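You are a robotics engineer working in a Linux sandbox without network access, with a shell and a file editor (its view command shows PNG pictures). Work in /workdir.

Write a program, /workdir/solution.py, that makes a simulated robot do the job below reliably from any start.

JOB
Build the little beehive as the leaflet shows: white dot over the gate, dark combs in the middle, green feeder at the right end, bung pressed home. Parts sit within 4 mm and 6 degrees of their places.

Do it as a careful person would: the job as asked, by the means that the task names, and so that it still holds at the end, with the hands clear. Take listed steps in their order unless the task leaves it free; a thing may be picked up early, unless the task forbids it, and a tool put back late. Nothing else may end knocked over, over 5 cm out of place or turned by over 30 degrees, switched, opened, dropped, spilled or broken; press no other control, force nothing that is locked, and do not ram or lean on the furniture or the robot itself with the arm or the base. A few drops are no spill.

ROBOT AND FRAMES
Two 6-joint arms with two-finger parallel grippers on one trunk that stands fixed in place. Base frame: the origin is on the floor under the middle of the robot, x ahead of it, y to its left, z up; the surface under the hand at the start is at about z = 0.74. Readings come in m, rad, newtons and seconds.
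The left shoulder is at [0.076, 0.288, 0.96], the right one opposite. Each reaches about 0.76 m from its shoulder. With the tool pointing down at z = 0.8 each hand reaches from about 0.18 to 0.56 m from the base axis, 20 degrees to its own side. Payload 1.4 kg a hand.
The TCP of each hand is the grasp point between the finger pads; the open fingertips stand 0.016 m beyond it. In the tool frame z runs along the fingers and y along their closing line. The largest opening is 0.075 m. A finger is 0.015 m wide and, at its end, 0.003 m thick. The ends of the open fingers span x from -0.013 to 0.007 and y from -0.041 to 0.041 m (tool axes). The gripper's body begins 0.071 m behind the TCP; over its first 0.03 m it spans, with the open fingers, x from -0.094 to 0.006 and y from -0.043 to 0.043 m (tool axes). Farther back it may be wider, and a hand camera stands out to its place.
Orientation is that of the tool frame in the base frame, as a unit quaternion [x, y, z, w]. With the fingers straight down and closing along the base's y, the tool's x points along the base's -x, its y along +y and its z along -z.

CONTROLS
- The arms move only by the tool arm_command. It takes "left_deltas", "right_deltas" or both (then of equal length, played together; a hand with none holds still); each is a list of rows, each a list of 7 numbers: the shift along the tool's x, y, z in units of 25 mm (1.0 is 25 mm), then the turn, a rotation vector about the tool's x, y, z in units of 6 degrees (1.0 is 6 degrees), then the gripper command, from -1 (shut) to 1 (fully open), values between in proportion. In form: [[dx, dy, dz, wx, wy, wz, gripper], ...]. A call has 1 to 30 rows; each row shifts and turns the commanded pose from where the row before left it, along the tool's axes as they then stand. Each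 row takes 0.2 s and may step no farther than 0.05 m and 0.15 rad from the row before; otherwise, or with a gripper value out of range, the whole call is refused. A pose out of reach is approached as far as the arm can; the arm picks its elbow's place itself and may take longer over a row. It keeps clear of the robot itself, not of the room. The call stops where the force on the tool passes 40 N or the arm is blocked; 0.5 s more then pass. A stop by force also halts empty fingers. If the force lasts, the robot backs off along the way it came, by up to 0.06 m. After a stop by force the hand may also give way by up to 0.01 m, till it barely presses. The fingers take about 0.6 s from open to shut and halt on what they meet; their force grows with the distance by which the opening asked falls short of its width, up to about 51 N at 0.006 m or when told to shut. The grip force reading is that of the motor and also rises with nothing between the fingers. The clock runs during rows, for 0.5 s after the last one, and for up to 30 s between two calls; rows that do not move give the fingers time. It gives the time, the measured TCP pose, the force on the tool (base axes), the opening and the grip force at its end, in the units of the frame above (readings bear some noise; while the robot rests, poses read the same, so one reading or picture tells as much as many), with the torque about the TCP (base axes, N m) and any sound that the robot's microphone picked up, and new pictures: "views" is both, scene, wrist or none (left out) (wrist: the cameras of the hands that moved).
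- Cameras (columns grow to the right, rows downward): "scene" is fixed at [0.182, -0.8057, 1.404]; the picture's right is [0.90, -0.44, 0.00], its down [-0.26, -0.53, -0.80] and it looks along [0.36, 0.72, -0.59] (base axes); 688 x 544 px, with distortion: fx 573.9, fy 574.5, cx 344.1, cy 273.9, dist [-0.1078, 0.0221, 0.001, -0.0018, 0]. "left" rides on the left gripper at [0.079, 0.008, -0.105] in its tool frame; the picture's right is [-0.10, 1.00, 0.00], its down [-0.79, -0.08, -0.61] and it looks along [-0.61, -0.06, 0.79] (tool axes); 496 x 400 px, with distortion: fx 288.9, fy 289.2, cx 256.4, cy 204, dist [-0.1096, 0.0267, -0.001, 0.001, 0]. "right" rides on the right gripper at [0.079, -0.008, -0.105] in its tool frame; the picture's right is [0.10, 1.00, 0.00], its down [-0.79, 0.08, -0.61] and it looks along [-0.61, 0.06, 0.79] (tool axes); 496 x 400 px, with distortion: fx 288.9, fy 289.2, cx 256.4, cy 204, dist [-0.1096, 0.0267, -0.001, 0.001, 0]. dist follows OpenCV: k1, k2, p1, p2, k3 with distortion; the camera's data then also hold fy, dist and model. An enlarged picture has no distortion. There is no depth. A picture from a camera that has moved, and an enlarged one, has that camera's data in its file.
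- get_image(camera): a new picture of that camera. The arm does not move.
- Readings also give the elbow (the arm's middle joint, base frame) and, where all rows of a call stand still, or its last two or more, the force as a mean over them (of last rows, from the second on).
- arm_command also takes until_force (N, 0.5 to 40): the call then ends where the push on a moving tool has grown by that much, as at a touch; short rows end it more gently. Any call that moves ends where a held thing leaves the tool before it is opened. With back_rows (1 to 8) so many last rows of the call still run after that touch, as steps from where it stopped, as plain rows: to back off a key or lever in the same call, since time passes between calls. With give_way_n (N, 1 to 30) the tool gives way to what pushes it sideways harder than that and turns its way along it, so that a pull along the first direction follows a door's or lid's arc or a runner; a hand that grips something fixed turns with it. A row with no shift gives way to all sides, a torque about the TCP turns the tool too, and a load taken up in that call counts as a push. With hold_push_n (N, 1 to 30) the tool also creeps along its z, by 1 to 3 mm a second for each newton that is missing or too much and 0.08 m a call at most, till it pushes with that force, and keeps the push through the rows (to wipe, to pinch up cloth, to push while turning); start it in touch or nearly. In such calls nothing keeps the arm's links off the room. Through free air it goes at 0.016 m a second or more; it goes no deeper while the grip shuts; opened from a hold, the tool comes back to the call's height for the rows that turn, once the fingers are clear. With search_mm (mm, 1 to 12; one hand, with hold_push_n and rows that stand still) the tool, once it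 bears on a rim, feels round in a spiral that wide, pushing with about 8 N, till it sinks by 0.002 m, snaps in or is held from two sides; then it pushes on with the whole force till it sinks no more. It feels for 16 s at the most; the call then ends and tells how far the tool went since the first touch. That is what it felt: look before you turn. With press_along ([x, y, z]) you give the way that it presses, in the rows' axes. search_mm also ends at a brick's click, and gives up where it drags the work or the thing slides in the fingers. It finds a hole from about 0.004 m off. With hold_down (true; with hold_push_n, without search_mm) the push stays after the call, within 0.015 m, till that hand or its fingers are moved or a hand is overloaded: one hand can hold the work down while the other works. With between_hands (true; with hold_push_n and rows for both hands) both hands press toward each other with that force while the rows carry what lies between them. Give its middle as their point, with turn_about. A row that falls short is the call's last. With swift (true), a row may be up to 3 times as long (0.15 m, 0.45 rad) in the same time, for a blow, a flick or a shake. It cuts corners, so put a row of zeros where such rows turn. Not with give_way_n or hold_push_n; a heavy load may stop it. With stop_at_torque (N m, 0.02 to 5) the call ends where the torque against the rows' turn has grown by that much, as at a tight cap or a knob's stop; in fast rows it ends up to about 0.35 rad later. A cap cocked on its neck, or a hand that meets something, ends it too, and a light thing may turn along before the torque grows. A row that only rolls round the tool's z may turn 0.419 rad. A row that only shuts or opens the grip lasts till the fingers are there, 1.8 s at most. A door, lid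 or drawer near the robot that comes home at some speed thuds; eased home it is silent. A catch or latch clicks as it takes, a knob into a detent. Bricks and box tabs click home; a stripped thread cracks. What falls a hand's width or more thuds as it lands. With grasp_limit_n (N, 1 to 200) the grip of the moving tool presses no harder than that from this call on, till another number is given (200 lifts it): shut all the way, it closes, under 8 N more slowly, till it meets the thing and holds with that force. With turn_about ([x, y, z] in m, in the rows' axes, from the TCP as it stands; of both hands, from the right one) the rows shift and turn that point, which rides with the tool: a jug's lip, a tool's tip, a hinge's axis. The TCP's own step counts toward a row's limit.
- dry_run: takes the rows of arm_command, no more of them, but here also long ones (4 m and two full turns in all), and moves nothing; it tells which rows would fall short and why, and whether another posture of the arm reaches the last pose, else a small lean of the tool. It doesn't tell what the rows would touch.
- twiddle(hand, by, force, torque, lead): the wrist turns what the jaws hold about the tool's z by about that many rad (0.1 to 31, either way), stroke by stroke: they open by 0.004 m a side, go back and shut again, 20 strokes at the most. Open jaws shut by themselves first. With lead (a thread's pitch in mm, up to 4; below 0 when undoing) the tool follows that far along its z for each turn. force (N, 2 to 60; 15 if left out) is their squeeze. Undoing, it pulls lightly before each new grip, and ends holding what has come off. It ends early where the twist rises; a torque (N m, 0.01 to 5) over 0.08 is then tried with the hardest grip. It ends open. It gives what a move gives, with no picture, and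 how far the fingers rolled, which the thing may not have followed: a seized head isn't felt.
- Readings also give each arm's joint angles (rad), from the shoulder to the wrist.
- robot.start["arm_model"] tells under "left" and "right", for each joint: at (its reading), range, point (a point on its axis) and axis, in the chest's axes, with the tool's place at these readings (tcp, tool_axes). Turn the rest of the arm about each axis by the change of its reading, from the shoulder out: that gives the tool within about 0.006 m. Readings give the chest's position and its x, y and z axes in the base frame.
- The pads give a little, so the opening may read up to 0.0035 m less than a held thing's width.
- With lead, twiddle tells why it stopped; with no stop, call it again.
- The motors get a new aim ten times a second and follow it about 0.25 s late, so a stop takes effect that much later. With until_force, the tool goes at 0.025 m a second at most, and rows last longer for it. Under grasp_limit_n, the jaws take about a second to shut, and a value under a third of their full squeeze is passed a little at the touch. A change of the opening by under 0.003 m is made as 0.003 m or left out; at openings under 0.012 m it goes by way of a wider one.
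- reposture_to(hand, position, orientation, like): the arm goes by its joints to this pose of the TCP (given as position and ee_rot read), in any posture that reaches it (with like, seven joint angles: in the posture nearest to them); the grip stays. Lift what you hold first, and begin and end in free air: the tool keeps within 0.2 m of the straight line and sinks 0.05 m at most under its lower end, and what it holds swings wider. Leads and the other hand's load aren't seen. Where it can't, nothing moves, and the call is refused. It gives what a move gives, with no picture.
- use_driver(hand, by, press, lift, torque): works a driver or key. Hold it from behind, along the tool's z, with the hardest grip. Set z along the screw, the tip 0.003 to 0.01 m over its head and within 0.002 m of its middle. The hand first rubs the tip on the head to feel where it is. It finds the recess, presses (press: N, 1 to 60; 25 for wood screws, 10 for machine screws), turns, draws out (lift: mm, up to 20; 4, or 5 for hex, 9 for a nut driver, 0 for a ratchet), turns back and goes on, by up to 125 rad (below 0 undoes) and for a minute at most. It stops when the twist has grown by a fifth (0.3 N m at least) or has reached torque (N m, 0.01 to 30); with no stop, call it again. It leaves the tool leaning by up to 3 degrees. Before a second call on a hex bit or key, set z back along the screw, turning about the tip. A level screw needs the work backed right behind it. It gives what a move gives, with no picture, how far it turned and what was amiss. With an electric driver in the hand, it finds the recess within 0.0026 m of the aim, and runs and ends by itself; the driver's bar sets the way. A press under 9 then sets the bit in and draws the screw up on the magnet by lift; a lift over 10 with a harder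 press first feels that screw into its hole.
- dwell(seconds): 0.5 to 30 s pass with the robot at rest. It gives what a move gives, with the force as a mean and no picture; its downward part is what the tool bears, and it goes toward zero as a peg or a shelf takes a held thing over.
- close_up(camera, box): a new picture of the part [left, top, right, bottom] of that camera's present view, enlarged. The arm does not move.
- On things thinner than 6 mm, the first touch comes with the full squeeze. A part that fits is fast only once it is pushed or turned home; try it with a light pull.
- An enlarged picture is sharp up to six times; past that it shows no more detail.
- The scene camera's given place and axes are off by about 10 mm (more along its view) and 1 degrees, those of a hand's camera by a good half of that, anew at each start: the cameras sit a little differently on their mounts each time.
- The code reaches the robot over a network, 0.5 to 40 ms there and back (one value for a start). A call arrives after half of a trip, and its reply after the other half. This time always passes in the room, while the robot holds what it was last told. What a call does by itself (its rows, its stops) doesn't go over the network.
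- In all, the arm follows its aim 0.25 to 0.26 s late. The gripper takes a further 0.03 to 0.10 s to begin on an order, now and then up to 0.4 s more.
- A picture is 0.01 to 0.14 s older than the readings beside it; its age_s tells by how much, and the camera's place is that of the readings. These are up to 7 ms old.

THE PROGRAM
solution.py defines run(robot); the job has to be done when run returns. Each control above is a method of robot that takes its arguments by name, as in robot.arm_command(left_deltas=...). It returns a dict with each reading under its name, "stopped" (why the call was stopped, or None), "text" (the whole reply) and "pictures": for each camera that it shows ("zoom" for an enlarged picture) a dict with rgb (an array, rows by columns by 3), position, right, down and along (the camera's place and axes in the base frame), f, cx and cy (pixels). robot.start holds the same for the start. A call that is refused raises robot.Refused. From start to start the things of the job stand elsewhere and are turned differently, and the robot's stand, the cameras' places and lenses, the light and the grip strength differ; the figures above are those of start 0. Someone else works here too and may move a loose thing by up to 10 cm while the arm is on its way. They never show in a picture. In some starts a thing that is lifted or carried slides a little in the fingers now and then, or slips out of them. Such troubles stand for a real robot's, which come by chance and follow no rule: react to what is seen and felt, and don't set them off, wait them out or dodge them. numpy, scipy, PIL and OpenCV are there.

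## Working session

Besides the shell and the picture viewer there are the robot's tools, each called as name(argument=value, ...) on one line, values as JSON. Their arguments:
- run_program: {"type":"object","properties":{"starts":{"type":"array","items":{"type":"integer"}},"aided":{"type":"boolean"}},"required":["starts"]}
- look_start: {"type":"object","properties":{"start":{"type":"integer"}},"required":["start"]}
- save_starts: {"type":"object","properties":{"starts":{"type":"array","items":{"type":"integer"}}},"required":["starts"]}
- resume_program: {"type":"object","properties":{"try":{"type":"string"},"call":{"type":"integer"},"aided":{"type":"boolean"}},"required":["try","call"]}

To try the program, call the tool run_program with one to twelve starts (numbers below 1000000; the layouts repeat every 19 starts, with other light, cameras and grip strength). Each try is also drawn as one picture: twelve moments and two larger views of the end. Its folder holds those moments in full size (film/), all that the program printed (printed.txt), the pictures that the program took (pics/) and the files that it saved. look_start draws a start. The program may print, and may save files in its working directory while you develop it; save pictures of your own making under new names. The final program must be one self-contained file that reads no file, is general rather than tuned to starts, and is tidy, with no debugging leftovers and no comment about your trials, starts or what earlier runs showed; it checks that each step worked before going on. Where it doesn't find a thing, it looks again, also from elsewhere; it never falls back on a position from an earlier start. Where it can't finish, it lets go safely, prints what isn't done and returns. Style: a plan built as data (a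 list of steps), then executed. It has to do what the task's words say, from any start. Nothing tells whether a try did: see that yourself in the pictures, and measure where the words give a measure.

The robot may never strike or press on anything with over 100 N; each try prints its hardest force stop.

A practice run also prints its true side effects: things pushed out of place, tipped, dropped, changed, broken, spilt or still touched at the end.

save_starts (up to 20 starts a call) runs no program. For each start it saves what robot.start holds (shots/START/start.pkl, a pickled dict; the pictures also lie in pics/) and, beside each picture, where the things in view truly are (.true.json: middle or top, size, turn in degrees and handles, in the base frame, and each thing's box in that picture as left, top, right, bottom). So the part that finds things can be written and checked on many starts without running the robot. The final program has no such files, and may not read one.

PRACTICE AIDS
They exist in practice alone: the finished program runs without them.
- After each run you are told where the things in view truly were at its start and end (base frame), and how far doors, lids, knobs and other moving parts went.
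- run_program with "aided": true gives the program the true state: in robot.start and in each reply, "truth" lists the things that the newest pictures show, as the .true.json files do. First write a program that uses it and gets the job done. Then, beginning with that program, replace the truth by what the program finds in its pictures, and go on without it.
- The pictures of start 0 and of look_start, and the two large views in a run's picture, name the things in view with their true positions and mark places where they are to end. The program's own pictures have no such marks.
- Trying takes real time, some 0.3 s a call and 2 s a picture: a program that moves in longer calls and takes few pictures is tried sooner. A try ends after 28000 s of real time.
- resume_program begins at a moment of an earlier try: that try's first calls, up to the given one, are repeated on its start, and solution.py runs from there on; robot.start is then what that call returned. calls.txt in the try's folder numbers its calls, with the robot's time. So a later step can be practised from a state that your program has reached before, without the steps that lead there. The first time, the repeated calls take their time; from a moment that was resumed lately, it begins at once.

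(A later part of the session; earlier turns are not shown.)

```bash
cd /workdir/dev; cat s7_cell.py
```

```text
from s6_plan import *  #dev
from scipy.optimize import linear_sum_assignment

# ---------------------------------------------------------------- knowing where things are

FLAT = spread((1, 1, 0.3), (0.05, 0.05, 1))
SCENE = spread((10, 10, 18), 1.2)
GLIMPSED = spread((9, 9, 6), (1, 1, 5))
TABLE_TOP = np.pad(pixels((0.3, -0.45), (0.9, 0.6), 0.05).reshape(-1, 2), ((0, 0), (0, 1))) + TABLE_Z * UP
FRAMES = (("comb", DARK),) * 2 + (("foundation", PINE),) * 3 + (("feeder", GREEN),)
HALF_TURN = flat(0, 0, 0, math.pi)
SURE = 4.0


class Cell:
    """The robot with all that it knows of the table."""

    def __init__(self, robot):
        self.robot, self.belief, self.kinds = robot, Belief(), make_kinds()
        self.parts, self.lost, self.heard = [], [], ""
        self.arms = {hand: Arm(hand, robot, self.belief, self.on_reply) for hand in HANDS}
        self.scene = Body("scene", None, camera_pose(robot.start["pictures"]["scene"]))
        self.belief.reset(self.scene, SCENE)
        self.overview = View(robot.start["pictures"]["scene"], self.scene)
        table = [block((250, 1150), (-650, 800), (600, 1000 * TABLE_Z), TABLE)]
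        stand = [block((-100, 170), (-420, 420), (800, 925), BLACK), block((-90, 0), (-45, 45), (900, 1700), BLACK)]
        wall = [block((-300, 1200), (-800, -635), (0, 1150), ANY)]
        self.room = [Body("room", Shape(solids, 0.5), np.eye(4)) for solids in (table, stand, wall)]
        self.planner = Planner(self.arms, self.room, self.parts)
        self.watch(TABLE_TOP)
        for name in ("box", "roof", "leaflet", "rack", "floor", "crown board", "gate block", "bung"):
            self.expect(name, place=(*MIDDLE, TABLE_Z))
        for x in RACK_SLOTS:
            self.expect("frame", self.part("rack"), (x / 1000, 0, 0.009))
        self.expect("gate", self.part("gate block"), (0, 0, 0.006))

    def watch(self, points):
        """Has idle arms wait where they leave these points in sight."""
        self.parks = {hand: self.planner.parking(arm, self.scene.T[:3, 3], points) for hand, arm in self.arms.items()}

    def on_reply(self, reply):
        self.heard += str(reply.get("heard") or "")
        for arm in self.arms.values():
            arm.read(reply)

    def note(self, *words):  #dev
        pass  #dev

    def part(self, name):
        return next(part for part in self.parts + self.lost if part.name == name)

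    def group(self, part):
        """A part and all that rides on it."""
        return [part] + [other for other in self.parts + self.lost if part in other.line()[1:]]

    def doubt(self, part, cov):
        self.belief.fade(part, np.ones(6), cov)

    def robot_bodies(self):
        return [body for arm in self.arms.values() for body in arm.bodies()]

    def bodies(self):
        return self.parts + self.room[:1] + self.robot_bodies()

    def travel(self, arm, T, slide=False):
        q, margin = arm.joints_for(T)
        if margin < -0.02:
            raise Mishap("out of reach")
        arm.follow(self.planner.path(arm, np.clip(q, LOW + 0.02, HIGH - 0.02), slide), learn=not slide)

    def park(self, arm):
        if not arm.held and np.abs(arm.q - self.parks[arm.side]).max() > 0.15:
            arm.follow(self.planner.path(arm, self.parks[arm.side]))

    # ------------------------------------------------------------ looking

    def picture(self, camera, box=None):
        reply = self.robot.get_image(camera=camera) if box is None else self.robot.close_up(camera=camera, box=box)
        return next(iter(reply["pictures"].values()))

    def hand_view(self, arm):
        return View(self.picture(arm.side), arm.camera)

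    def scene_view(self, parts, border=0.0):
        """The scene camera's picture, enlarged round these parts."""
        around = np.vstack([apply(part.T, part.shape.corners) for part in parts])
        uv, size = self.overview.project(np.r_[around - border, around + border])[0], self.overview.size
        half = size / 2 * np.clip(((np.ptp(uv, axis=0) + 16) / size).max(), 0.17, 1.0)
        middle = np.clip((uv.min(0) + uv.max(0)) / 2, half, size - half)
        return View(self.picture("scene", [int(k) for k in np.r_[middle - half, middle + half]]), self.scene)

    def fit(self, views, shown=None, span=56):
        """Corrects what is known by these views; tells how well each part fits, leaving out those that do not."""
        shown = list(self.parts if shown is None else shown)
        while shown:
            fit = self.belief.fit(views, shown, self.bodies(), span)
            rated = {part: fit.quality(part) for part in shown}
            bad = [part for part, (share, count, _) in rated.items()
                   if count >= 14 and share < 0.36 and fit.quality(part, creases=True)[0] < 0.55]
            self.note("fit", fit, views, rated, bad)  #dev
            if not bad:
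                self.belief.absorb(fit)
                break
            fit.undo()
            shown = [part for part in shown if part not in bad]
        for part in shown:
            if part.sureness < 3 * SURE:
                self.weigh_sides(part, views)
        return {part: rated[part][2] for part in shown}

    def weigh_sides(self, part, views):
        """Compares a part's edges with those that it would show half a turn round, and keeps the likelier way."""
        ways = [part.local, part.local @ HALF_TURN]
        support = np.zeros(2)
        for k, part.local in enumerate(ways):
            for view in views:
                edges = Edges(view, part, self.bodies(), 4.0, 1500)
                if edges.count:
                    edges.match(4)
                    found = np.minimum(1.0, 2 * (edges.score * (np.abs(edges.place) < 1.8)).max(1))
                    support[k] += 0.25 * (found - 0.45)[edges.lit].sum()
        part.sureness += support[0] - support[1]
        self.note("sides", part.name, support, part.sureness)  #dev
        part.local = ways[int(part.sureness < 0)]
        if part.sureness < 0:
            self.belief.fade(part, np.array([-1, -1, 1, -1, -1, 1]), 0.0)
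            part.sureness *= -1

    @staticmethod
    def in_hand(arm, mm, deg):
        """The doubt about a held part's pose that comes from its shifting and turning between the fingers."""
        A = adjoint(inv(arm.held.local))
        return A @ spread(mm, deg) @ A.T

    def best_of(self, part, starts, cov, views):
        """Fits a part on trial from each start and leaves it where it fits best.

        Tells the share and the number of its edge points that were found there.
        """
        group, tried = self.group(part), []
        for part.local in starts:
            trial = Belief()
            trial.reset(part, cov)
            fit = trial.fit(views, group, group + [body for body in self.bodies() if body not in group])
            share, count, _ = fit.quality(creases=True)
            tried.append(((share * count + 2) / (count + 6), share * count, part.local))
        share, found, part.local = max(tried, key=lambda each: each[0] * (each[1] + 2))
        self.note("best of", part.name, np.array([each[0] for each in tried]) * 10, round(found), twist(starts[0], part.local))  #dev
        return share, found

    def slack(self, part):
        """How far a part may have shifted unnoticed."""
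        if isinstance(part.parent, Arm):
            return self.in_hand(part.parent, (10, 2, 10), (3, 7, 3))
        return spread((12, 12, 0.3), (0.05, 0.05, 6)) if part.parent is None else spread((9, 9, 6), (4, 4, 6))

    def has_shifted(self, part, views, swivels=(0,)):
        """Moves a part to where it fits clearly better, if there is such a place near by."""
        start = part.local
        share_here, found_here = self.best_of(part, [start], 1e-3 * self.slack(part), views)
        starts = [pose(R=ry(math.radians(angle))) @ start for angle in swivels]
        share, found = self.best_of(part, starts, self.slack(part), views)
        if share > max(share_here + 0.08, 0.55 * (gap(start, part.local)[1] > 0.2)) and found > 1.15 * found_here + 2:
            return True
        part.local = start
        return False

    def look(self, arm, *focus):
        """Looks with a hand and, enlarged round the parts in focus, with the scene camera."""
        views = [self.hand_view(arm)] + ([self.scene_view(focus)] if focus else [])
        if arm.held:
            self.doubt(arm.held, self.in_hand(arm, 0.7, 0.7))
        fitting = self.fit(views)
        stacks = {part.line()[-1] for part in focus if part.parent in self.parts and fitting.get(part, 0.0) < 0.35}
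        for base in stacks:
            self.doubt(base, 0.5 * self.slack(base))
        fitting, before = self.fit(views) if stacks else fitting, {part: part.local for part in focus}
        astray = [part for part in focus if part not in fitting or fitting[part] < 0.45 and self.has_shifted(part, views)]
        if not astray:
            return
        for part in astray:
            if part is arm.held and part not in fitting:
                self.has_shifted(part, views, (0, -14, 14, -28, 28, -42, 42))
            self.doubt(part, self.slack(part) * (0.1 if part in fitting or part is arm.held else 1.0))
        fitting = self.fit(views, [part for part in self.parts if part in astray or part in fitting])
        for part in astray:
            if part not in fitting:
                part.local = before[part]
                raise Astray([each for each in part.line() if each in self.parts and each not in fitting][-1])

    # ------------------------------------------------------------ searching

    def expect(self, name, parent=None, place=(0, 0, 0)):
        """Adds a part that is still to be found."""
        part = Part(name, self.kinds[name], pose(place))
        part.parent, part.near = parent, (MIDDLE, REACH)
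        self.lost.append(part)
        self.belief.reset(part, spread((1.5, 1.5, 0.5), (0.5, 0.5, 1)))
        return part

    def lose(self, part):
        """Counts a part, with all that rides on it, as not where it was."""
        if part.parent not in self.arms.values():
            part.haunts.append((part.parent, part.local))
        part.attach(None)
        part.near, group = (part.T[:2, 3], np.full(2, 0.25)), self.group(part)
        self.lost += [each for each in group if each not in self.lost]
        self.parts[:] = [each for each in self.parts if each not in group]
        part.sureness = np.inf if np.isinf(part.sureness) else 0.0

    def glimpsed(self, part, camera):
        """The doubt about a part that stands on a line of sight, at a height that is as unsure as the camera is."""
        ray = apply(inv(part.T), camera.T[:3, 3]) - part.shape.centre
        along = np.diag([0.0, 0, 0, 1, 1, 0])
        along[:3, 2] = ray / ray[2]
        J = along @ self.belief.sway(camera, part.T)
        return GLIMPSED + J @ self.belief.P @ J.T

    def plant(self, part, camera):
        """Stands a part on the table; where it seemed to hover or lean, the camera is mostly to blame."""
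        seen, level = inv(camera.T) @ part.T, flat(*part.T[:2, 3], TABLE_Z, yaw_of(part.T))
        self.belief.lean(self.belief.sway(camera, part.T)[2:5], twist(part.T, level)[2:5], GLIMPSED[2:5, 2:5])
        eye, middle = camera.T[:3, 3], apply(camera.T @ seen, part.shape.centre)
        middle += (eye - middle) * (TABLE_Z + part.shape.centre[2] - middle[2]) / (eye - middle)[2]
        part.T = flat(*middle, yaw_of(camera.T @ seen)) @ pose(-part.shape.centre)

    def spot(self, part, colours):
        """Seeks a lost part in one view, where it has been and where its colours are; its edges must fit too."""
        group, last = self.group(part), part.T
        colours.explain(self.parts)
        options = [(parent, local) for parent, local in part.haunts[:-3:-1] if parent not in self.lost]
        options += [(None, T) for _, T in colours.candidates(group, pose(TABLE_Z * UP), part.kind.turns, *part.near)]
        for part.parent, part.local in options:
            score, seen = colours.score(group)
            self.note("candidate", part, score, seen)  #dev
            if part.parent is None and (score < 0.2 or seen < 0.45):
                continue
            view = self.scene_view(group, 0.012) if colours.view.camera is self.scene else colours.view
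            ways = [part.local] + [part.local @ HALF_TURN] * (part.sureness < SURE)
            share, _ = self.best_of(part, ways, spread(7, 6) if part.parent else self.glimpsed(part, view.camera), [view])
            self.note("tried", part, colours.score(group)[0], share)  #dev
            if share > 0.45 and colours.score(group)[0] + share > (0.8 if part.name == "leaflet" or part.parent else 1.1):
                if part.parent is None:
                    self.plant(part, view.camera)
                self.belief.reset(part, spread(4, 3) if part.parent else spread((100, 100, 0.3), (0.05, 0.05, 10)))
                self.lost[:] = [each for each in self.lost if each not in group]
                self.parts += group
                self.name_frames([each for each in group if each.name == "frame"], colours)
                self.fit([view], group, 14)
                return
        part.parent, part.local = None, last

    def name_frames(self, frames, colours):
        """Tells the frames in the rack apart by the colours of their top bars."""
        bar = np.c_[np.zeros(21), np.linspace(-0.05, 0.05, 21), np.full(21, 0.097)]
        suit = [[colours.like[stuff, colours.lookup(apply(frame.T, bar))[0]].mean() for _, stuff in FRAMES] for frame in frames]
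        for k, sort in zip(*linear_sum_assignment(np.reshape(suit, (-1, len(FRAMES))), maximize=True)):
            frames[k].name = FRAMES[sort][0]
            frames[k].kind = self.kinds[frames[k].name]
            frames[k].shape = frames[k].kind.shape
        self.note("frames", [frame.name for frame in frames], np.array(suit) * 10) if frames else 0  #dev

    def study(self, view):
        """Corrects what is known by a view, and seeks the lost parts in it."""
        self.fit([view])
        colours, tried = None, []
        while roots := [part for part in self.lost if part.parent is None and part not in tried]:
            if colours is None or gap(colours.stance, view.camera.T)[1] > 0.008:
                colours, tried = Colours(view, self.robot_bodies() + self.room[1:2]), []
            tried.append(roots[0])
            self.spot(roots[0], colours)

    def look_out(self, hand, azimuth, reach, lean):
        """Takes a hand high over the table and studies what it sees from there."""
        arm, azimuth = self.arms[hand], SIDE[hand] * math.radians(azimuth)
        at = shoulder(hand) + [reach * math.cos(azimuth), reach * math.sin(azimuth), 0.03]
        self.park(self.arms[OTHER[hand]])
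        self.travel(arm, pose(at, tool_axes(1.3 * azimuth, math.radians(lean))))
        self.study(self.hand_view(arm))

    def unknown(self):
        return self.lost + [part for part in self.parts if part.sureness < SURE]

    def search(self):
        """Looks from above and then from ever more places, till all parts are found and known the right way round."""
        if not self.unknown():
            return
        for arm in self.arms.values():
            self.park(arm)
        self.study(View(self.picture("scene"), self.scene))
        places = [(hand, azimuth, reach, lean) for hand in HANDS for azimuth in (35, 10, -20, -45)
                  for reach, lean in ((0.38, 20), (0.28, 0)) if not self.arms[hand].held]

        def aside(hand, azimuth, reach, lean):
            aim = shoulder(hand) + (reach + 0.03 + 0.007 * lean) * rz(SIDE[hand] * math.radians(azimuth))[:, 0]
            return np.linalg.norm(aim[:2] - self.unknown()[0].line()[-1].T[:2, 3])

        while self.unknown() and places:
            places.sort(key=lambda place: aside(*place))
            with contextlib.suppress(Mishap):
                self.look_out(*places.pop(0))

    def calibrate(self):
        """Learns how far off the cameras and arms are, doubting anew what was learnt while few things were known."""
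        self.doubt(self.scene, SCENE)
        for part in self.parts:
            self.doubt(part, spread((8, 8, 0.1), (0, 0, 2)) * (0.01 if part.parent else 1.0))
        for arm in self.arms.values():
            self.belief.reset(arm, arm.unknown)
            self.park(arm)
        self.overview = View(self.picture("scene"), self.scene)
        self.fit([self.overview, self.scene_view([part for part in self.parts if part.name != "leaflet"])], span=14)
        for hand in HANDS:
            for azimuth in (10, -20, -45):
                with contextlib.suppress(Mishap):
                    self.look_out(hand, azimuth, 0.38, 20)
```

```bash
cd /workdir/dev; cat s8_job.py
```

```text
from s7_cell import *  #dev

# ---------------------------------------------------------------- the job


class Mouth:
    """A tight spot, met `height` above the seat by the part's section at `level`. All in mm."""

    def __init__(self, height, within, level=0, aside=(0, 0)):
        self.height, self.within, self.key = height / 1000, within, pose((0, 0, level / 1000))
        tight, wide = 1.5 * np.eye(2)[np.argsort(within)]
        self.aims = (np.array([0 * tight, 0 * tight, tight, -tight, wide, -wide]) + aside) / 1000


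class Step:
    """Put a part of this name on the one named `on`, at this place (mm), by way of these tight spots.

    A part that is `guided` is set down with a light push, and one that `snaps` is then pressed home.
    One that `covers` shuts in those before it.
    """

    def __init__(self, name, on=None, place=(0, 0, 0), mouths=(), guided=True, snaps=False, covers=False):
        self.name, self.on, self.place, self.mouths = name, on, pose(np.array(place) / 1000), mouths
        self.guided, self.snaps, self.covers = guided, snaps, covers
        self.play = spread((0.6, 0.6, 2.5), (1.5, 1.5, 0.6)) if guided else spread((2.5, 2.5, 0.7), (0.4, 0.4, 1.5))
        self.part, self.rounds, self.failures, self.accepted = None, 0, 0, False
        self.tries, self.aim_off = 0, np.zeros(3)  # how often it was set down; what that showed the aim to be off by


def slot(name, k):
    return Step(name, "box", (34 * (k - 3.5), 0, 11.3), [Mouth(86, (2.0, 1.5)), Mouth(13.5, (1.5, 0.5), level=85)])


def leaflet_steps():
    return [Step("floor"),
            Step("gate", "floor", (0, -68, 18.5), [Mouth(17.5, (0.6, 1.0))]),
            Step("box", "floor", (0, 17.3, 17.7), [Mouth(18, (1.2, 0.8), aside=(0, 1.7))], covers=True),
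            slot("comb", 3), slot("comb", 4),
            slot("foundation", 1), slot("foundation", 2), slot("foundation", 5),
            slot("feeder", 6),
            Step("crown board", "box", (0, 0, 110), [Mouth(0, (0.8, 0.8))], guided=False, covers=True),
            Step("bung", "crown board", (0, 0, 10.5), [Mouth(14, (0.8, 0.8))], snaps=True),
            Step("roof", "box", (0, 0, 98), [Mouth(21, (1.2, 1.2)), Mouth(0, (0.8, 0.8))], guided=False, covers=True)]


HOVER = 0.007
LOOSE = (3, 3, 5, 2.5, 2.5, 2.5)
FINGERTIP = pose((0.0069, 0, 0.016))
PUSHES = (19, 21, 23, 25, 27, 29)
SEATED = np.array([0.0012, 0.0012, 0.0002, 0.002, 0.002, 0.012])  # the play of a guided part that has gone home
MOST_ROUNDS = 12


class Builder(Cell):
    """Carries out the steps."""

    def __init__(self, robot, steps):
        super().__init__(robot)
        self.steps, self.site, self.sliding, self.grasp, self.taken = steps, None, False, None, None

    def holder(self):
        return next((arm for arm in self.arms.values() if arm.held), None)

    def check_grip(self, arm):
        if arm.gap < 0.003:
            raise Mishap(f"the {arm.held.name} slipped out")

    def carry(self, arm, T):
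        """Takes the held part to a pose."""
        self.travel(arm, T @ inv(arm.held.local), self.sliding)
        self.check_grip(arm)

    # ------------------------------------------------------------ taking and leaving

    def close_on(self, arm, part, g, G):
        """Goes down over a grasp and shuts the fingers."""
        arm.settle(raised(part.T @ G, 0.04), LOOSE, tries=3)
        arm.glide(part.T @ G)
        miss = arm.settle(part.T @ G, (2.5, 1.5, 1.8, 2, 2, 2), tries=5)
        self.note("at grasp", miss_of(arm.T, part.T @ G))  #dev
        if miss > 3:
            raise Mishap(f"the fingers did not get to the {part.name}")
        arm.grip(0.0)
        self.note("gap", arm.gap)  #dev
        if not -0.005 < arm.gap - part.kind.width[g] < 0.006:
            self.doubt(part, spread(4, 3))
            raise Mishap(f"the fingers missed the {part.name}")

    def hold(self, arm, part, g):
        """Counts a part as held, and as centred between the fingers."""
        if part.parent not in self.arms.values():
            part.haunts.append((part.parent, part.local))
        part.attach(arm)
        part.local = shifted(part.local, (0, -(part.local @ part.kind.G[g])[1, 3], 0))
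        arm.held, self.taken = part, inv(part.kind.G[g])
        self.belief.reset(part, self.in_hand(arm, (2.5, 0.8, 2.5), 2.5))
        arm.unsettle(spread(1.5, 0.4))

    def take(self, part, hand, g, skew):
        arm, kind, support = self.arms[hand], part.kind, part.parent
        self.park(self.arms[OTHER[hand]])
        pivot = pose(kind.G[g, :3, 3])
        G = pivot @ flat(0, 0, 0, skew) @ inv(pivot) @ kind.G[g]
        self.grasp, arm.opening = (part, hand, g), OPEN if skew else kind.opening[g]
        self.travel(arm, raised(part.T @ G, 0.04))
        self.look(arm, part)
        self.close_on(arm, part, g, G)
        self.hold(arm, part, g)
        self.sliding = kind.slide[g]
        if skew:
            part.local = inv(kind.G[g])
            self.doubt(part, spread((14, 1, 2), (0, 0, 8)))
            arm.relax(arm.q)
            self.look(arm, part)
        if support is not None:
            self.doubt(support.line()[-1], FLAT)
        if not self.sliding:
            arm.servo.bear(kind.weight)
            arm.glide(raised(arm.T, kind.rise))
            self.check_grip(arm)
            self.look(arm, part)

    def let_go(self, arm, q, play, support=None):
        part = arm.held
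        arm.relax(q)
        self.check_grip(arm)
        arm.grip(min(arm.gap + play, OPEN))
        part.attach(support)
        arm.held, self.sliding = None, False
        if support is None:
            part.T = flat(*part.T[:2, 3], TABLE_Z, yaw_of(part.T))
        self.belief.reset(part, 16 * FLAT if support is None else spread(3, 2))
        arm.unsettle(spread(1.5, 0.4))

    def back_off(self, arm):
        """Draws the hand up and, at the end of the arm's reach, a little inward."""
        inward = unit((shoulder(arm.side) - arm.T[:3, 3]) * (1, 1, 0))
        for way in [height * UP for height in (0.045, 0.03)] + [0.03 * UP + back * inward for back in (0.004, 0.008, 0.015)]:
            if arm.joints_for(shifted(arm.T, way))[1] > -0.02:
                return arm.glide(shifted(arm.T, way), learn=False)

    def pass_over(self, part, station, hand, g):
        giver, arm, kind = self.holder(), self.arms[hand], part.kind
        self.park(arm)
        self.carry(giver, station)
        giver.settle(station, (6, 6, 6, 2, 2, 3), part.local, tries=3)
        self.look(giver, part)
        self.grasp, arm.opening = (part, hand, g), kind.opening[g]
        self.travel(arm, raised(part.T @ kind.G[g], 0.04))
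        self.look(arm, part)
        self.close_on(arm, part, g, kind.G[g])
        giver.held = None
        self.hold(arm, part, g)
        giver.relax(giver.q)
        arm.relax(arm.q, kind.weight)
        giver.grip(kind.opening[g] + 0.01)
        self.back_off(giver)
        self.park(giver)
        self.check_grip(arm)
        self.look(arm, part)

    def set_down(self, part, station):
        """Puts the held part on the table."""
        arm = self.holder()
        self.carry(arm, raised(station, 0.002 if self.sliding else 0.025))
        self.look(arm, part)
        if self.sliding:
            arm.settle(station, (4, 4, 9, 5, 5, 1.5), part.local, tries=3)
        else:
            arm.settle(raised(station, 0.02), (4, 4, 6, 1.5, 1.5, 2), part.local, tries=4)
        self.leave(arm, station)

    def leave(self, arm, station):
        """Lowers the held part to a place just beneath it, and lets go."""
        part = arm.held
        if not self.sliding:
            arm.glide(raised(station, -0.004) @ inv(part.local), 0.006, learn=False)
        self.let_go(arm, arm.q, 0.02)
        self.back_off(arm)
        self.look(arm, part)

    def lay_down(self, arm):
        """Puts down a part that cannot be carried on; one that hangs askew swings level as it lands."""
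        arm.held.local = self.taken
        station = self.planner.refuge(arm)
        self.carry(arm, raised(station, 0.025))
        self.leave(arm, station)

    # ------------------------------------------------------------ fitting parts together

    def enter(self, part, support, place, mouth):
        """Aims the held part at a tight spot by sight, and dips it in."""
        arm = self.holder()

        def height():
            return (part.T @ mouth.key - support.T @ place @ mouth.key)[2, 3] - mouth.height

        for aim in mouth.aims:
            entry = shifted(place, np.r_[aim, mouth.height])
            if abs(height() - HOVER) > 0.005:
                arm.glide(support.T @ raised(entry, HOVER + 0.001) @ inv(part.local), 0.008, learn=False)
            for _ in range(3):
                self.look(arm, part, support)
                before = arm.q
                off = arm.settle(support.T @ entry @ mouth.key, mouth.within + (3, 1.1, 1.1, 0.7), part.local @ mouth.key, hover=HOVER)
                self.note("aimed", np.array([off]), twist(support.T @ entry @ mouth.key, part.T @ mouth.key), part, support)  #dev
                if np.abs(arm.q - before).max() < 0.025 and off < 1.5:
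                    break
            if off > 3:
                raise Mishap(f"the {part.name} cannot be brought over its place")
            q, above = arm.q, height()
            for depth in (0.008, 0.017):
                arm.dip(q, part.local @ mouth.key, above + depth)
                self.check_grip(arm)
                self.note("dipped", twist(support.T @ entry @ mouth.key, part.T @ mouth.key), part, support)  #dev
                if height() < -0.005 if mouth.height else 0.003 - depth < height() < 0.006:
                    return
        raise Mishap(f"the {part.name} does not go in")

    def seat(self, part, step, support, place):
        """Brings the held part over its place, passes it through the tight spots, and sets it down."""
        arm, over = self.holder(), raised(place, part.kind.rise + 0.006)
        self.carry(arm, support.T @ over)
        part.haunts.append((support, place))
        if part.kind.rise > step.mouths[0].height + 0.015:
            self.look(arm, part, support)
            arm.settle(support.T @ over, (3, 3, 6, 1.5, 1.5, 1.5), part.local, tries=3)
        for mouth in step.mouths:
            self.enter(part, support, shifted(place, -step.aim_off), mouth)
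        q = arm.q
        if step.guided:
            arm.glide(support.T @ place @ inv(part.local), 0.005, learn=False)
            q = arm.joints_for(support.T @ place @ inv(part.local))[0]
            self.note("down", twist(support.T @ place, part.T), part, support)  #dev
            arm.press(2.0, q)
            self.note("pressed", twist(support.T @ place, part.T), part, support)  #dev
        self.doubt(support.line()[-1], FLAT)
        self.let_go(arm, q, 0.008, support)
        part.local = place @ nudge(step.play @ np.linalg.solve(step.play + spread(1.5, 0.8), twist(place, part.local)))
        self.belief.reset(part, step.play)
        step.tries, step.accepted = step.tries + 1, False
        self.back_off(arm)
        self.look(arm, part, support)
        self.note("left", twist(support.T @ place, part.T), part, support)  #dev
        if not step.guided:
            step.aim_off = np.clip(step.aim_off + 0.6 * (part.local - place)[:3, 3] * (1, 1, 0), -0.002, 0.002)
        elif self.placed(step) and not step.snaps:
            part.local = place @ nudge(np.clip(twist(place, part.local), -SEATED, SEATED))
            self.belief.reset(part, np.diag((SEATED / 2 + 0.0002) ** 2))

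    def press_home(self, part):
        """Presses on a part's top with the shut fingertips, harder at each call, and listens for its snap."""
        cost = self.planner.picking(part, part.T[None])[0]
        h, g = np.unravel_index(cost.argmin(), cost.shape)
        arm = self.arms[HANDS[h]]
        self.park(self.arms[OTHER[arm.side]])
        self.grasp, arm.opening = (part, arm.side, g), 0.0
        touch = pose(part.shape.hi[2] * UP, part.kind.G[g, :3, :3]) @ pose((0.002, 0, 0))
        self.travel(arm, raised(part.T @ touch @ inv(FINGERTIP), 0.015))
        self.look(arm, part, part.parent)
        off = arm.settle(part.T @ touch, (2, 2, 3, 4, 4, 4), FINGERTIP, hover=HOVER)
        self.note("over", off, miss_of(arm.T @ FINGERTIP, part.T @ touch))  #dev
        if off > 2:
            raise Mishap(f"the fingers did not get to the {part.name}")
        arm.dip(arm.q, FINGERTIP, (arm.T @ FINGERTIP - part.T @ touch)[2, 3] + 0.006)
        q, self.heard = arm.q, ""
        self.note("touch", miss_of(arm.T @ FINGERTIP, part.T @ touch), part, part.parent)  #dev
        try:
            arm.push(PUSHES[part.pushes], q)
        finally:
            part.pushes += 1
            part.snapped = "snap" in self.heard or part.pushes == len(PUSHES)
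        self.note("push", miss_of(arm.T @ FINGERTIP, part.T @ touch), part, part.parent)  #dev
        arm.relax(q)
        self.doubt(part.parent, 4 * FLAT)
        self.back_off(arm)
        self.look(arm, part, part.parent)

    # ------------------------------------------------------------ working through the steps

    def choose_site(self):
        pool, places, jobs = list(self.parts), {None: np.eye(4)}, []
        for step in self.steps:
            step.part = next(part for part in pool if part.name == step.name)
            pool.remove(step.part)
            places[step.name] = places[step.on] @ step.place
            jobs.append((step.part, places[step.name]))
        self.site = self.planner.site(jobs)
        self.watch(np.r_[TABLE_TOP, apply(self.site, self.kinds["box"].skin * (1, 1, 1.8))])

    def goal(self, step):
        return self.site if step.on is None else self.part(step.on).T @ step.place

    def placed(self, step):
        part = step.part
        if part not in self.parts or part.parent in self.arms.values():
            return False
        if step.on is None:
            return len(self.group(part)) > 1 or (np.array(gap(self.site, part.T)) < (0.015, 0.1)).all()
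        off = min((twist(goal, part.T) for goal in part.kind.copies(self.goal(step))), key=lambda off: abs(off[5]))
        aside = 0.006 if step.guided else min(0.0017 + 0.0004 * step.tries + 0.001 * step.accepted, 0.0035)
        step.accepted = (np.hypot(*off[:2]) < aside and -0.006 < off[2] < 0.0033 and np.hypot(*off[3:5]) < math.radians(3)
                         and (part.kind.round or abs(off[5]) < math.radians(4)))
        return step.accepted

    def done(self, step):
        return self.placed(step) and (step.part.snapped or not step.snaps)

    def beyond_help(self, step):
        """Whether a part that sits on its support is best left as it is."""
        part = step.part
        loaded = part.name == "box" and len(self.group(part)) > 1
        return step.on is not None and part.parent is self.part(step.on) and (loaded or step.rounds >= MOST_ROUNDS)

    def due(self):
        """The step to work on: that of the part in hand, or else the first one that is open and not shut in."""
        over = [self.done(step) or self.beyond_help(step) for step in self.steps]
        first = max([k for k, step in enumerate(self.steps) if step.covers and over[k]], default=0)
        open_steps = [step for k, step in enumerate(self.steps) if k >= first and not over[k]]
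        return next(iter([step for step in self.steps if step.part.parent in self.arms.values()] + open_steps), None)

    def advance(self, step):
        """Plans a part's way to its place, and carries it out up to where the part is next put down."""
        part = step.part
        if step.snaps and self.placed(step):
            return self.press_home(part)
        moves = self.planner.route(part, self.goal(step), self.holder() is not None and step.failures % 3 == 2)
        self.note("route", part, moves)  #dev
        if moves is None and self.holder():
            return self.lay_down(self.holder())
        if moves is None:
            raise Mishap(f"the {part.name} is out of reach")
        for move in moves:
            if move[0] == "take":
                self.take(part, *move[1:])
            elif move[0] == "pass":
                self.pass_over(part, *move[1:])
            elif move is moves[-1] and step.on is not None:
                support = self.part(step.on)
                places = part.kind.copies(step.place)
                return self.seat(part, step, support, min(places, key=lambda place: gap(support.T @ place, move[1])[1]))
            else:
                return self.set_down(part, move[1])

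    def recover(self, mishap):
        """Gets the hands clear after a mishap, and notes what has to be sought."""
        if self.grasp and not isinstance(mishap, Astray):
            self.planner.shun(*self.grasp)
        self.grasp = None
        for arm in sorted(self.arms.values(), key=lambda arm: arm.held is not None):
            part = arm.held
            if part and arm.gap < 0.003:
                self.lose(part)
                arm.held, self.sliding = None, False
                arm.servo.bear(0.0)
            elif part and self.sliding:
                self.let_go(arm, arm.q, 0.02)
            if not arm.held and not arm.opening:
                arm.grip(min(max(arm.gap, 0.016) + 0.014, OPEN))
            for _ in range(3):
                if self.planner.clearance(arm) < 0.012:
                    self.back_off(arm)
        if isinstance(mishap, Astray) and mishap.part in self.parts and mishap.part.parent not in self.arms.values():
            self.lose(mishap.part)

    def build(self):
        """Works on till all steps are done or one has failed too often."""
        mishap, step, setbacks = None, None, 0
        while setbacks < 40:
            try:
                if mishap:
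                    self.recover(mishap)
                mishap = None
                self.search()
                if any(part.name != "leaflet" for part in self.lost):
                    return
                if self.site is None:
                    self.lost.clear()
                    self.calibrate()
                    self.note("calibrated")  #dev
                    self.planner.map_table(Colours(self.overview, []).table)
                    self.choose_site()
                step = self.due()
                if step is None or step.rounds >= MOST_ROUNDS:
                    return
                step.rounds += 1
                self.keep()  #dev
                self.advance(step)
            except (Mishap, self.robot.Refused) as error:
                self.note("MISHAP", error)  #dev
                mishap, setbacks = error, setbacks + 1
                if step:
                    step.failures += 1

    def keep(self):  #dev
        pass  #dev

    def finish(self):
        """Puts down what is still held, draws the hands back, and tells what is not done."""
        for attempt in range(5):
            try:
                arm = self.holder()
                if arm and attempt < 2:
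                    self.lay_down(arm)
                elif arm:
                    self.leave(arm, self.planner.landing(arm.held))
                for arm in self.arms.values():
                    self.park(arm)
                break
            except (Mishap, self.robot.Refused) as error:
                with contextlib.suppress(Mishap, self.robot.Refused):
                    self.recover(error)
        for part in self.lost:
            print(f"Not found: the {part.name}")
        undone = [step.name for step in self.steps if not self.done(step)]
        print("Not done: " + ", ".join(undone) if undone else "The beehive is built.")


def run(robot):
    builder = Builder(robot, leaflet_steps())
    builder.build()
    builder.finish()
```

```bash
cd /workdir/dev; cat s2_shape.py s5_find.py
```

```text
from s1_kin import *  #dev
from scipy.spatial import ConvexHull

# ---------------------------------------------------------------- solid models (mm)

TABLE_Z = 0.74
RACK_SLOTS = 41 * (np.arange(6) - 2.5)
ANY, TABLE, PINE, BLUE, YELLOW, RED, GREEN, DARK, TEAK, WHITE, BLACK, WAX, CORK, BAR = range(14)


def block(x, y, z, stuff):
    return np.array([[i, j, k] for i in x for j in y for k in z], float), stuff


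def prism(axis, span, outline, stuff):
    """A convex outline in the other two axes, drawn out along the given one."""
    return np.array([np.insert(np.array(p, float), axis, s) for s in span for p in outline]), stuff


def circle(radius, n=24):
    a = 2 * math.pi * np.arange(n + 1) / n
    return radius * np.c_[np.cos(a), np.sin(a)]


def mirrored(solids, axis):
    flip = np.where(np.arange(3) == axis, -1.0, 1.0)
    return solids + [(v * flip, stuff) for v, stuff in solids]


class Shape:
    """A union of convex solids: can be hit by rays, and knows points along its edges.

    A solid is its corners with one material, or with one for the faces across each axis.
    """

    def __init__(self, solids, spacing=0.0015):
        self.verts = np.vstack([v for v, _ in solids]) / 1000
        planes, owner, edges, first = [], [], [], 0
        for index, (v, _) in enumerate(solids):
            v = v / 1000
            faces = ConvexHull(v).equations
            faces = faces[np.unique(np.round(faces, 5) + 0.0, axis=0, return_index=True)[1]]
            on = np.abs(v @ faces[:, :3].T + faces[:, 3]) < 1e-7
            for i, j in zip(*np.nonzero(np.triu(on.astype(int) @ on.T.astype(int), 1) >= 2)):
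                a, b = np.nonzero(on[i] & on[j])[0][:2]
                edges.append((first + i, first + j, len(owner) + a, len(owner) + b))
            planes.append(faces)
            owner += [index] * len(faces)
            first += len(v)
        self.planes, self.owner = np.vstack(planes), np.array(owner)
        self.starts = np.nonzero(np.diff(self.owner, prepend=-1))[0]
        self.stuff = np.array([np.broadcast_to(stuff, 3) for _, stuff in solids])[self.owner, np.abs(self.planes[:, :3]).argmax(1)]
        self.lo, self.hi = self.verts.min(0), self.verts.max(0)
        self.centre, self.radius = (self.lo + self.hi) / 2, np.linalg.norm(self.hi - self.lo) / 2
        self.corners = block(*zip(self.lo, self.hi), ANY)[0]
        self.edges = np.array(edges)
        start = self.verts[self.edges[:, 0]]
        along = self.verts[self.edges[:, 1]] - start
        count = np.maximum(1, (np.linalg.norm(along, axis=1) / spacing).astype(int))
        edge = np.repeat(np.arange(len(edges)), count)
        part = np.concatenate([(np.arange(n) + 0.5) / n for n in count])
        points = start[edge] + part[:, None] * along[edge]
        normals = self.planes[self.edges[edge, 2:], :3]
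        keep = self.depth(points + 5e-5 * normals.sum(1)) > 0
        self.edge, self.part, self.points = edge[keep], part[keep], points[keep]
        self.normals, self.tangent = normals[keep], unit(along)[self.edge]
        turn = np.abs(unit(along) @ unit(along).T)
        joined = np.linalg.norm(self.verts[self.edges[:, :2]][:, None, :, None] - self.verts[self.edges[:, :2]][:, None], axis=-1) < 1e-6
        curved = (joined.any((2, 3)) & (turn > 0.93) & (turn < 0.995)).any(1)
        self.to_end = (np.minimum(part, 1 - part) * np.linalg.norm(along, axis=1)[edge] + curved[edge])[keep]
        self.spacing = spacing

    def depth(self, P):
        """Roughly the distance of points from the shape; negative inside."""
        d = P @ self.planes[:, :3].T + self.planes[:, 3]
        return np.maximum.reduceat(d, self.starts, axis=1).min(1)

    def hit(self, origin, rays):
        """Distance along each ray and the index of the face that it meets first."""
        a = (self.planes[:, :3] @ origin + self.planes[:, 3]).astype(np.float32)
        b = (rays @ self.planes[:, :3].T).astype(np.float32)
        t = -a / np.where(np.abs(b) < 1e-9, 1e-9, b)
        entering = np.where(b <= -1e-9, t, -9.0)
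        enter = np.maximum.reduceat(entering, self.starts, axis=1)
        leave = np.minimum.reduceat(np.where(b > -1e-9, t, 9.0), self.starts, axis=1)
        enter[(enter > leave) | (enter < 0)] = np.inf
        solid = enter.argmin(1)
        face = np.where(self.owner == solid[:, None], entering, -99.0).argmax(1)
        return enter[np.arange(len(rays)), solid], face


def floor_shape():
    side = prism(1, (-33, 67), [(119.4, 16), (130.2, 16), (130.2, 28), (122.4, 28), (119.4, 23)], PINE)
    back = prism(0, (-90, 90), [(91.3, 16), (102, 16), (102, 28), (94.3, 28), (91.3, 23)], PINE)
    post = [block((36.2, 43.6), (-78.5, -57.5), (16, 36), PINE)]
    for s in (-1, 1):
        cheek = [(4.7, 16), (10.5, 16), (10.5, 36), (6.2, 36), (4.7, 34)]
        post.append(prism(0, (24.2, 36.2), [(-68 + s * y, z) for y, z in cheek], PINE))
    return Shape([block((-131, 131), (-103, 103), (0, 16), PINE), back] + mirrored([side] + post, 0))


def box_shape():
    walls = [block((-104, 104), (67, 73), (0, 110), BLUE), block((-104, 104), (-73, -67), (10, 110), BLUE)]
    walls += mirrored([block((104, 118), (-73, 73), (0, 110), BLUE), block((24.5, 104), (-73, -67), (0, 10), BLUE)], 0)
    teeth = [prism(1, (59, 67), [(x - 7.4, 97), (x + 7.4, 97), (x + 7.4, 107), (x + 4.5, 110), (x - 4.5, 110),
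                                 (x - 7.4, 107)], PINE) for x in range(-68, 69, 34)]
    teeth += mirrored([prism(1, (59, 67), [(94.6, 97), (104, 97), (104, 110), (97.5, 110), (94.6, 107)], PINE)], 0)
    ledges = [block((-104, 104), (59, 67), (0, 97), PINE), block((-104, 104), (-67, -59), (10, 97), PINE)]
    dot = prism(1, (-73.3, -72), circle(20.3)[:-1] + [0, 65.4], WHITE)
    return Shape(walls + ledges + mirrored(teeth, 1) + [dot])


def frame_shape(wood, half):
    bars = [block((-9, 9), (-66, 66), (85, 97), wood), block((-7, 7), (-48, 48), (0, 6), wood)]
    return Shape(bars + mirrored([block((-7, 7), (48, 55), (0, 85), wood)], 1)
                 + [block((-half, half), (-48, 48), (6, 85), (WAX, wood, wood))])


def any_frame_shape():
    return Shape([block((-9, 9), (-66, 66), (85, 97), BAR), block((-7, 7), (-55, 55), (0, 85), ANY)])


def feeder_shape():
    trough = prism(2, (1.5, 70.5), circle(3.5, 16)[:5] + (7.5, 51.5), GREEN)[0]
    trough = np.vstack([trough * (i, j, 1) for i in (-1, 1) for j in (-1, 1)])
    return Shape([block((-9, 9), (-66, 66), (85, 97), GREEN), (trough, GREEN)]
                 + mirrored([block((-6.8, 6.8), (48, 55), (70.5, 85), GREEN)], 1))


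def crown_shape():
    outer, inner = circle(26.2), circle(18)
    collar = [prism(2, (8, 24), [outer[k], outer[k + 1], inner[k + 1], inner[k]], PINE) for k in range(24)]
    return Shape([block((-118, 118), (-73, 73), (0, 8), PINE), prism(2, (7, 8.1), inner[:-1], ANY)] + collar)


def roof_shape():
    return Shape([block((-130.3, 130.3), (-85.3, 85.3), (0.2, 64.8), YELLOW), block((-48.7, 48.7), (-10.2, 10.2), (64, 89.7), DARK)])


def bung_shape():
    return Shape([prism(2, (0, 14), circle(16)[:-1], CORK), prism(2, (14, 30), circle(19)[:-1], DARK)], 0.001)


def gate_shape():
    return Shape([block((-35, 35), (-4, 4), (10, 38), RED)] + mirrored([block((12, 35), (-4, 4), (0, 10), RED)], 0), 0.001)


def holder_shape():
    return Shape([block((-40, 40), (-22, 22), (0, 6), TEAK)] + mirrored([block((-40, 40), (5.5, 22), (6, 16), TEAK)], 1))


def rack_shape():
    rail = [block((-125, 125), (58.5, 70), (70, 94), TEAK)]
    rail += [block((max(x - 10, -125), min(x + 10, 125)), (58.5, 70), (94, 98), TEAK) for x in range(-123, 124, 41)]
    return Shape(mirrored([block((125, 133), (-70, 70), (0, 96), TEAK)], 0) + mirrored(rail, 1))


def finger_shape(sign):
    cuts = [(16, -5.2, 6.9, 0, 2.8), (-12.3, -25.9, 8.3, 0, 6.6), (-49.7, -64.5, 8.9, 3.7, 21.6), (-66, -80, 9, 4.5, 23)]
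    rings = [block((x0, x1), (sign * y0, sign * y1), (z,), BLACK)[0] for z, x0, x1, y0, y1 in cuts]
    shape = Shape([(np.vstack(rings[k:k + 2]), BLACK) for k in range(3)], 0.001)
    shape.to_end[shape.points[:, 2] < -0.056] = 0.0  # the roots of the two fingers differ, so their edges are not sought
    return shape


def palm_shape(camera):
    """The gripper's body and motor, and the camera on its stalk."""
    cube = apply(camera, block((-12.5, 12.5), (-12.5, 12.5), (-25, -0.5), BLACK)[0] / 1000) * 1000
    ends = [block((x,), (y - 6, y + 6), (z - 6, z + 6), BLACK)[0] for x, y, z in ((-16, 0, -114), cube.mean(0))]
    motor = prism(2, (-200, -90), circle(31, 8)[:-1] + [-44, 0], BLACK)
    return Shape([block((-94, 6), (-43, 43), (-92, -64), BLACK), block((-100, -72), (-22, 22), (-118, -92), BLACK),
                  motor, (np.vstack(ends), BLACK), (cube, BLACK)], 0.012)


def link_shape(length, half, nose):
    return Shape([block((-half - nose, half), (-half, half), (-half, 1000 * length + half), ANY)], 0.04)


def leaflet_shape():
    board = prism(0, (-210, 210), [(-96.5, 0), (-93, 0), (55, 263), (52, 265)], WHITE)
    return Shape([board, block((-210, 210), (-90, 96.5), (0, 2), ANY)], 0.003)
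from s4_arm import *  #dev

# ---------------------------------------------------------------- searching pictures by colour

# Lit and shaded looks of each material beside the table: log(red/green), log(blue/green), log(green), and their spreads.
LOOKS = np.array([
    (TABLE, 0, 0, -0.03, 0.05, 0.06, 0.25), (TABLE, -0.03, 0.02, -0.5, 0.06, 0.07, 0.25),
    (PINE, -0.03, -0.07, 0.46, 0.06, 0.07, 0.14), (PINE, 0.04, -0.2, 0, 0.06, 0.07, 0.3),
    (CORK, 0.08, -0.22, -0.2, 0.08, 0.08, 0.4), (BLUE, -0.6, 0.5, -0.05, 0.13, 0.13, 0.6),
    (YELLOW, -0.06, -0.43, 0.5, 0.07, 0.1, 0.2), (YELLOW, 0.03, -0.65, 0.05, 0.08, 0.12, 0.35),
    (RED, 1.05, 0.05, -1, 0.25, 0.15, 0.5), (GREEN, -0.79, -0.25, 0.29, 0.15, 0.12, 0.3),
    (GREEN, -0.6, -0.3, -0.7, 0.2, 0.15, 0.7), (DARK, 0.22, -0.03, -0.66, 0.08, 0.08, 0.25),
    (DARK, 0.26, -0.18, -1.5, 0.15, 0.15, 0.45), (TEAK, 0.28, -0.2, -0.3, 0.09, 0.07, 0.35),
    (WHITE, -0.14, 0.19, 0.5, 0.07, 0.08, 0.28), (WAX, 0.12, -0.56, -0.6, 0.1, 0.15, 0.55),
    (ANY, -0.32, 0.19, -0.2, 0.06, 0.05, 0.5)])
MIDDLE, REACH = np.array([0.64, 0.05]), np.array([0.4, 0.66])  # the area in which things may stand


def pixels(lo, hi, step):
    return np.stack(np.meshgrid(np.arange(lo[0], hi[0], step), np.arange(lo[1], hi[1], step)), -1)


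def on_table(eye, rays):
    return eye + rays * ((TABLE_Z - eye[2]) / np.minimum(rays[:, 2:], -0.02))


class Colours:
    """Which material each pixel of a view shows, and where the known things leave that unexplained."""
    STEP = 2

    def __init__(self, view, clutter):
        self.view, self.stance, self.eye = view, view.camera.T, view.camera.T[:3, 3]
        uv = pixels((0, 0), view.size, self.STEP)
        self.size, self.uv = uv.shape[:2], uv.reshape(-1, 2)
        rays, colour = view.rays(self.uv), view.soft[::self.STEP, ::self.STEP].reshape(-1, 3)
        hidden = cast(self.eye, rays, clutter)[0].reshape(self.size).astype(np.float32)
        self.hidden = cv2.erode(hidden, np.ones((5, 5))).ravel()
        xy = on_table(self.eye, rays)[:, :2]
        bare = (np.abs(xy - MIDDLE) < REACH - 0.1).all(1) & np.isinf(self.hidden) & (suits(tones(colour), TABLE) > 0.6)
        c = np.log(colour + 12) - np.log((np.median(colour[bare], 0) if bare.sum() > 300 else [138, 120, 97]) + np.array(12))
        c = np.c_[c[:, 0] - c[:, 1], c[:, 2] - c[:, 1], c[:, 1]]
        like = np.zeros((BAR + 1, len(c)), np.float32)
        for stuff, *look in LOOKS:
            like[int(stuff)] = np.maximum(like[int(stuff)], np.exp(-0.5 * (((c - look[:3]) / look[3:]) ** 2).sum(1)))
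        self.like = like / (like.max(0) + 0.02)
        self.like[BAR] = self.like[[PINE, GREEN, DARK]].max(0)
        self.like[ANY] = 0.4
        top = cv2.erode((self.like[TABLE] > 0.8).reshape(self.size).astype(np.uint8), np.ones((4, 4))).ravel() > 0
        top &= (np.abs(xy - MIDDLE) < REACH + 0.08).all(1)
        self.table = np.r_[xy[top], MIDDLE + 0.05 * np.eye(3, 2)]
        self.rim = ConvexHull(self.table).equations

    def explain(self, known):
        """Counts what the known bodies cover as explained, but for where their colours are wrong."""
        self.eye = self.view.camera.T[:3, 3]
        t, stuff, _, _ = cast(self.eye, self.view.rays(self.uv), known)
        self.near = np.minimum(t + 0.01, self.hidden)
        self.gain = self.like - np.maximum(self.like[stuff, np.arange(len(t))], 0.4)
        self.gain[ANY], self.gain[TABLE] = 0.0, 0.6 * np.where(np.isinf(t), self.gain[TABLE], 0.0)

    def lookup(self, P):
        """The pixels of points (..., 3), and whether they are in sight."""
        uv, z = self.view.project(P)
        cell = np.clip(np.rint(uv / self.STEP).astype(int), 0, np.array(self.size[::-1]) - 1)
        index = cell[..., 1] * self.size[1] + cell[..., 0]
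        return index, self.view.inside(uv, 0) & (z > 0.02) & (np.linalg.norm(P - self.eye, axis=-1) < self.near[index])

    def rate(self, P, stuff):
        """For points (..., n, 3): how much better their materials suit the picture than what is known."""
        index, seen = self.lookup(P)
        return self.gain[stuff, index] * seen

    def template(self, group, T):
        """Points that the view would show of a body with its riders at a pose, and of the table round them.

        Gives the points, their materials and the area that each stands for.
        """
        group[0].T = T
        corners = np.vstack([apply(body.T, body.shape.corners) for body in group])
        axes = np.linalg.svd([corners.mean(0) - self.eye])[2]
        Q = (corners - self.eye) @ axes.T
        lo, hi = (Q[:, 1:] / Q[:, :1]).min(0), (Q[:, 1:] / Q[:, :1]).max(0)
        step = math.sqrt(np.prod(hi - lo)) / 22
        grid = pixels(lo - 3 * step, hi + 3 * step, step)
        rays = unit(np.insert(grid.reshape(-1, 2), 0, 1.0, axis=1) @ axes) * np.sign(Q[0, 0])
        t, stuff, _, who = cast(self.eye, rays, group)
        near = cv2.dilate((who >= 0).reshape(grid.shape[:2]).astype(np.uint8), np.ones((5, 5))).ravel() > 0
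        P = np.where((who >= 0)[:, None], self.eye + np.minimum(t, 9)[:, None] * rays, on_table(self.eye, rays))
        return P[near], np.where(who >= 0, stuff, TABLE)[near], (step * Q[:, 0].mean()) ** 2

    def score(self, group):
        """The mean gain over what is in sight of a body and its riders, and the share that is in sight."""
        P, stuff, _ = self.template(group, group[0].T)
        seen = self.lookup(P[stuff > TABLE])[1]
        return self.rate(P, stuff).sum() / max(seen.sum(), 1), seen.sum() / max(len(seen), 1)

    def candidates(self, group, rest, turns, centre, reach, count=3):
        """The likeliest poses, with their gains, of a body that stands as `rest` does within reach of a point."""
        step = max(0.008, group[0].shape.radius / 9)
        grid = np.pad(pixels(centre - reach, centre + reach, step).reshape(-1, 2), ((0, 0), (0, 1)))
        uv, z = self.view.project(grid + TABLE_Z * UP)
        beyond = (grid[:, :2] @ self.rim[:, :2].T + self.rim[:, 2]).max(1)
        grid = grid[self.view.inside(uv, 0) & (z > 0.05) & (beyond < 5 * step)]
        if not len(grid):
            return []

        def gains(at, yaw, shifts, most):
            P, stuff, area = self.template(group, flat(*at, yaw) @ rest)
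            few = np.random.default_rng(0).permutation(len(P))[:most]
            return area * len(P) * self.rate(P[few] + shifts[:, None], stuff[few]).mean(1)

        yaws = np.arange(0, 2 * math.pi / turns - 0.01, math.radians(20))
        rough, tiles = np.zeros((len(yaws), len(grid))), (grid - grid.min(0)) // (0.28, 0.45, 1) @ (1, 10, 0)
        for tile in tiles == np.unique(tiles)[:, None]:
            middle = grid[tile].mean(0)
            rough[:, tile] = [gains(middle, yaw, grid[tile] - middle, 170) for yaw in yaws]
        found, near = [], np.pad(pixels((-2, -2), (2.1, 2.1), 0.5).reshape(-1, 2), ((0, 0), (0, 1))) * step
        for _ in range(count):
            k, peak = np.unravel_index(rough.argmax(), rough.shape)
            if rough[k, peak] <= 0:
                break
            rough[:, np.linalg.norm(grid - grid[peak], axis=1) < 4 * step] = 0
            turned = yaws[k] + np.radians([-16, -8, 0, 8, 16])
            fine = np.array([gains(grid[peak], yaw, near, 600) for yaw in turned])
            k, best = np.unravel_index(fine.argmax(), fine.shape)
            found.append((fine.max(), flat(*(grid[peak] + near[best]), turned[k]) @ rest))
        return sorted(found, key=lambda option: -option[0])
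```

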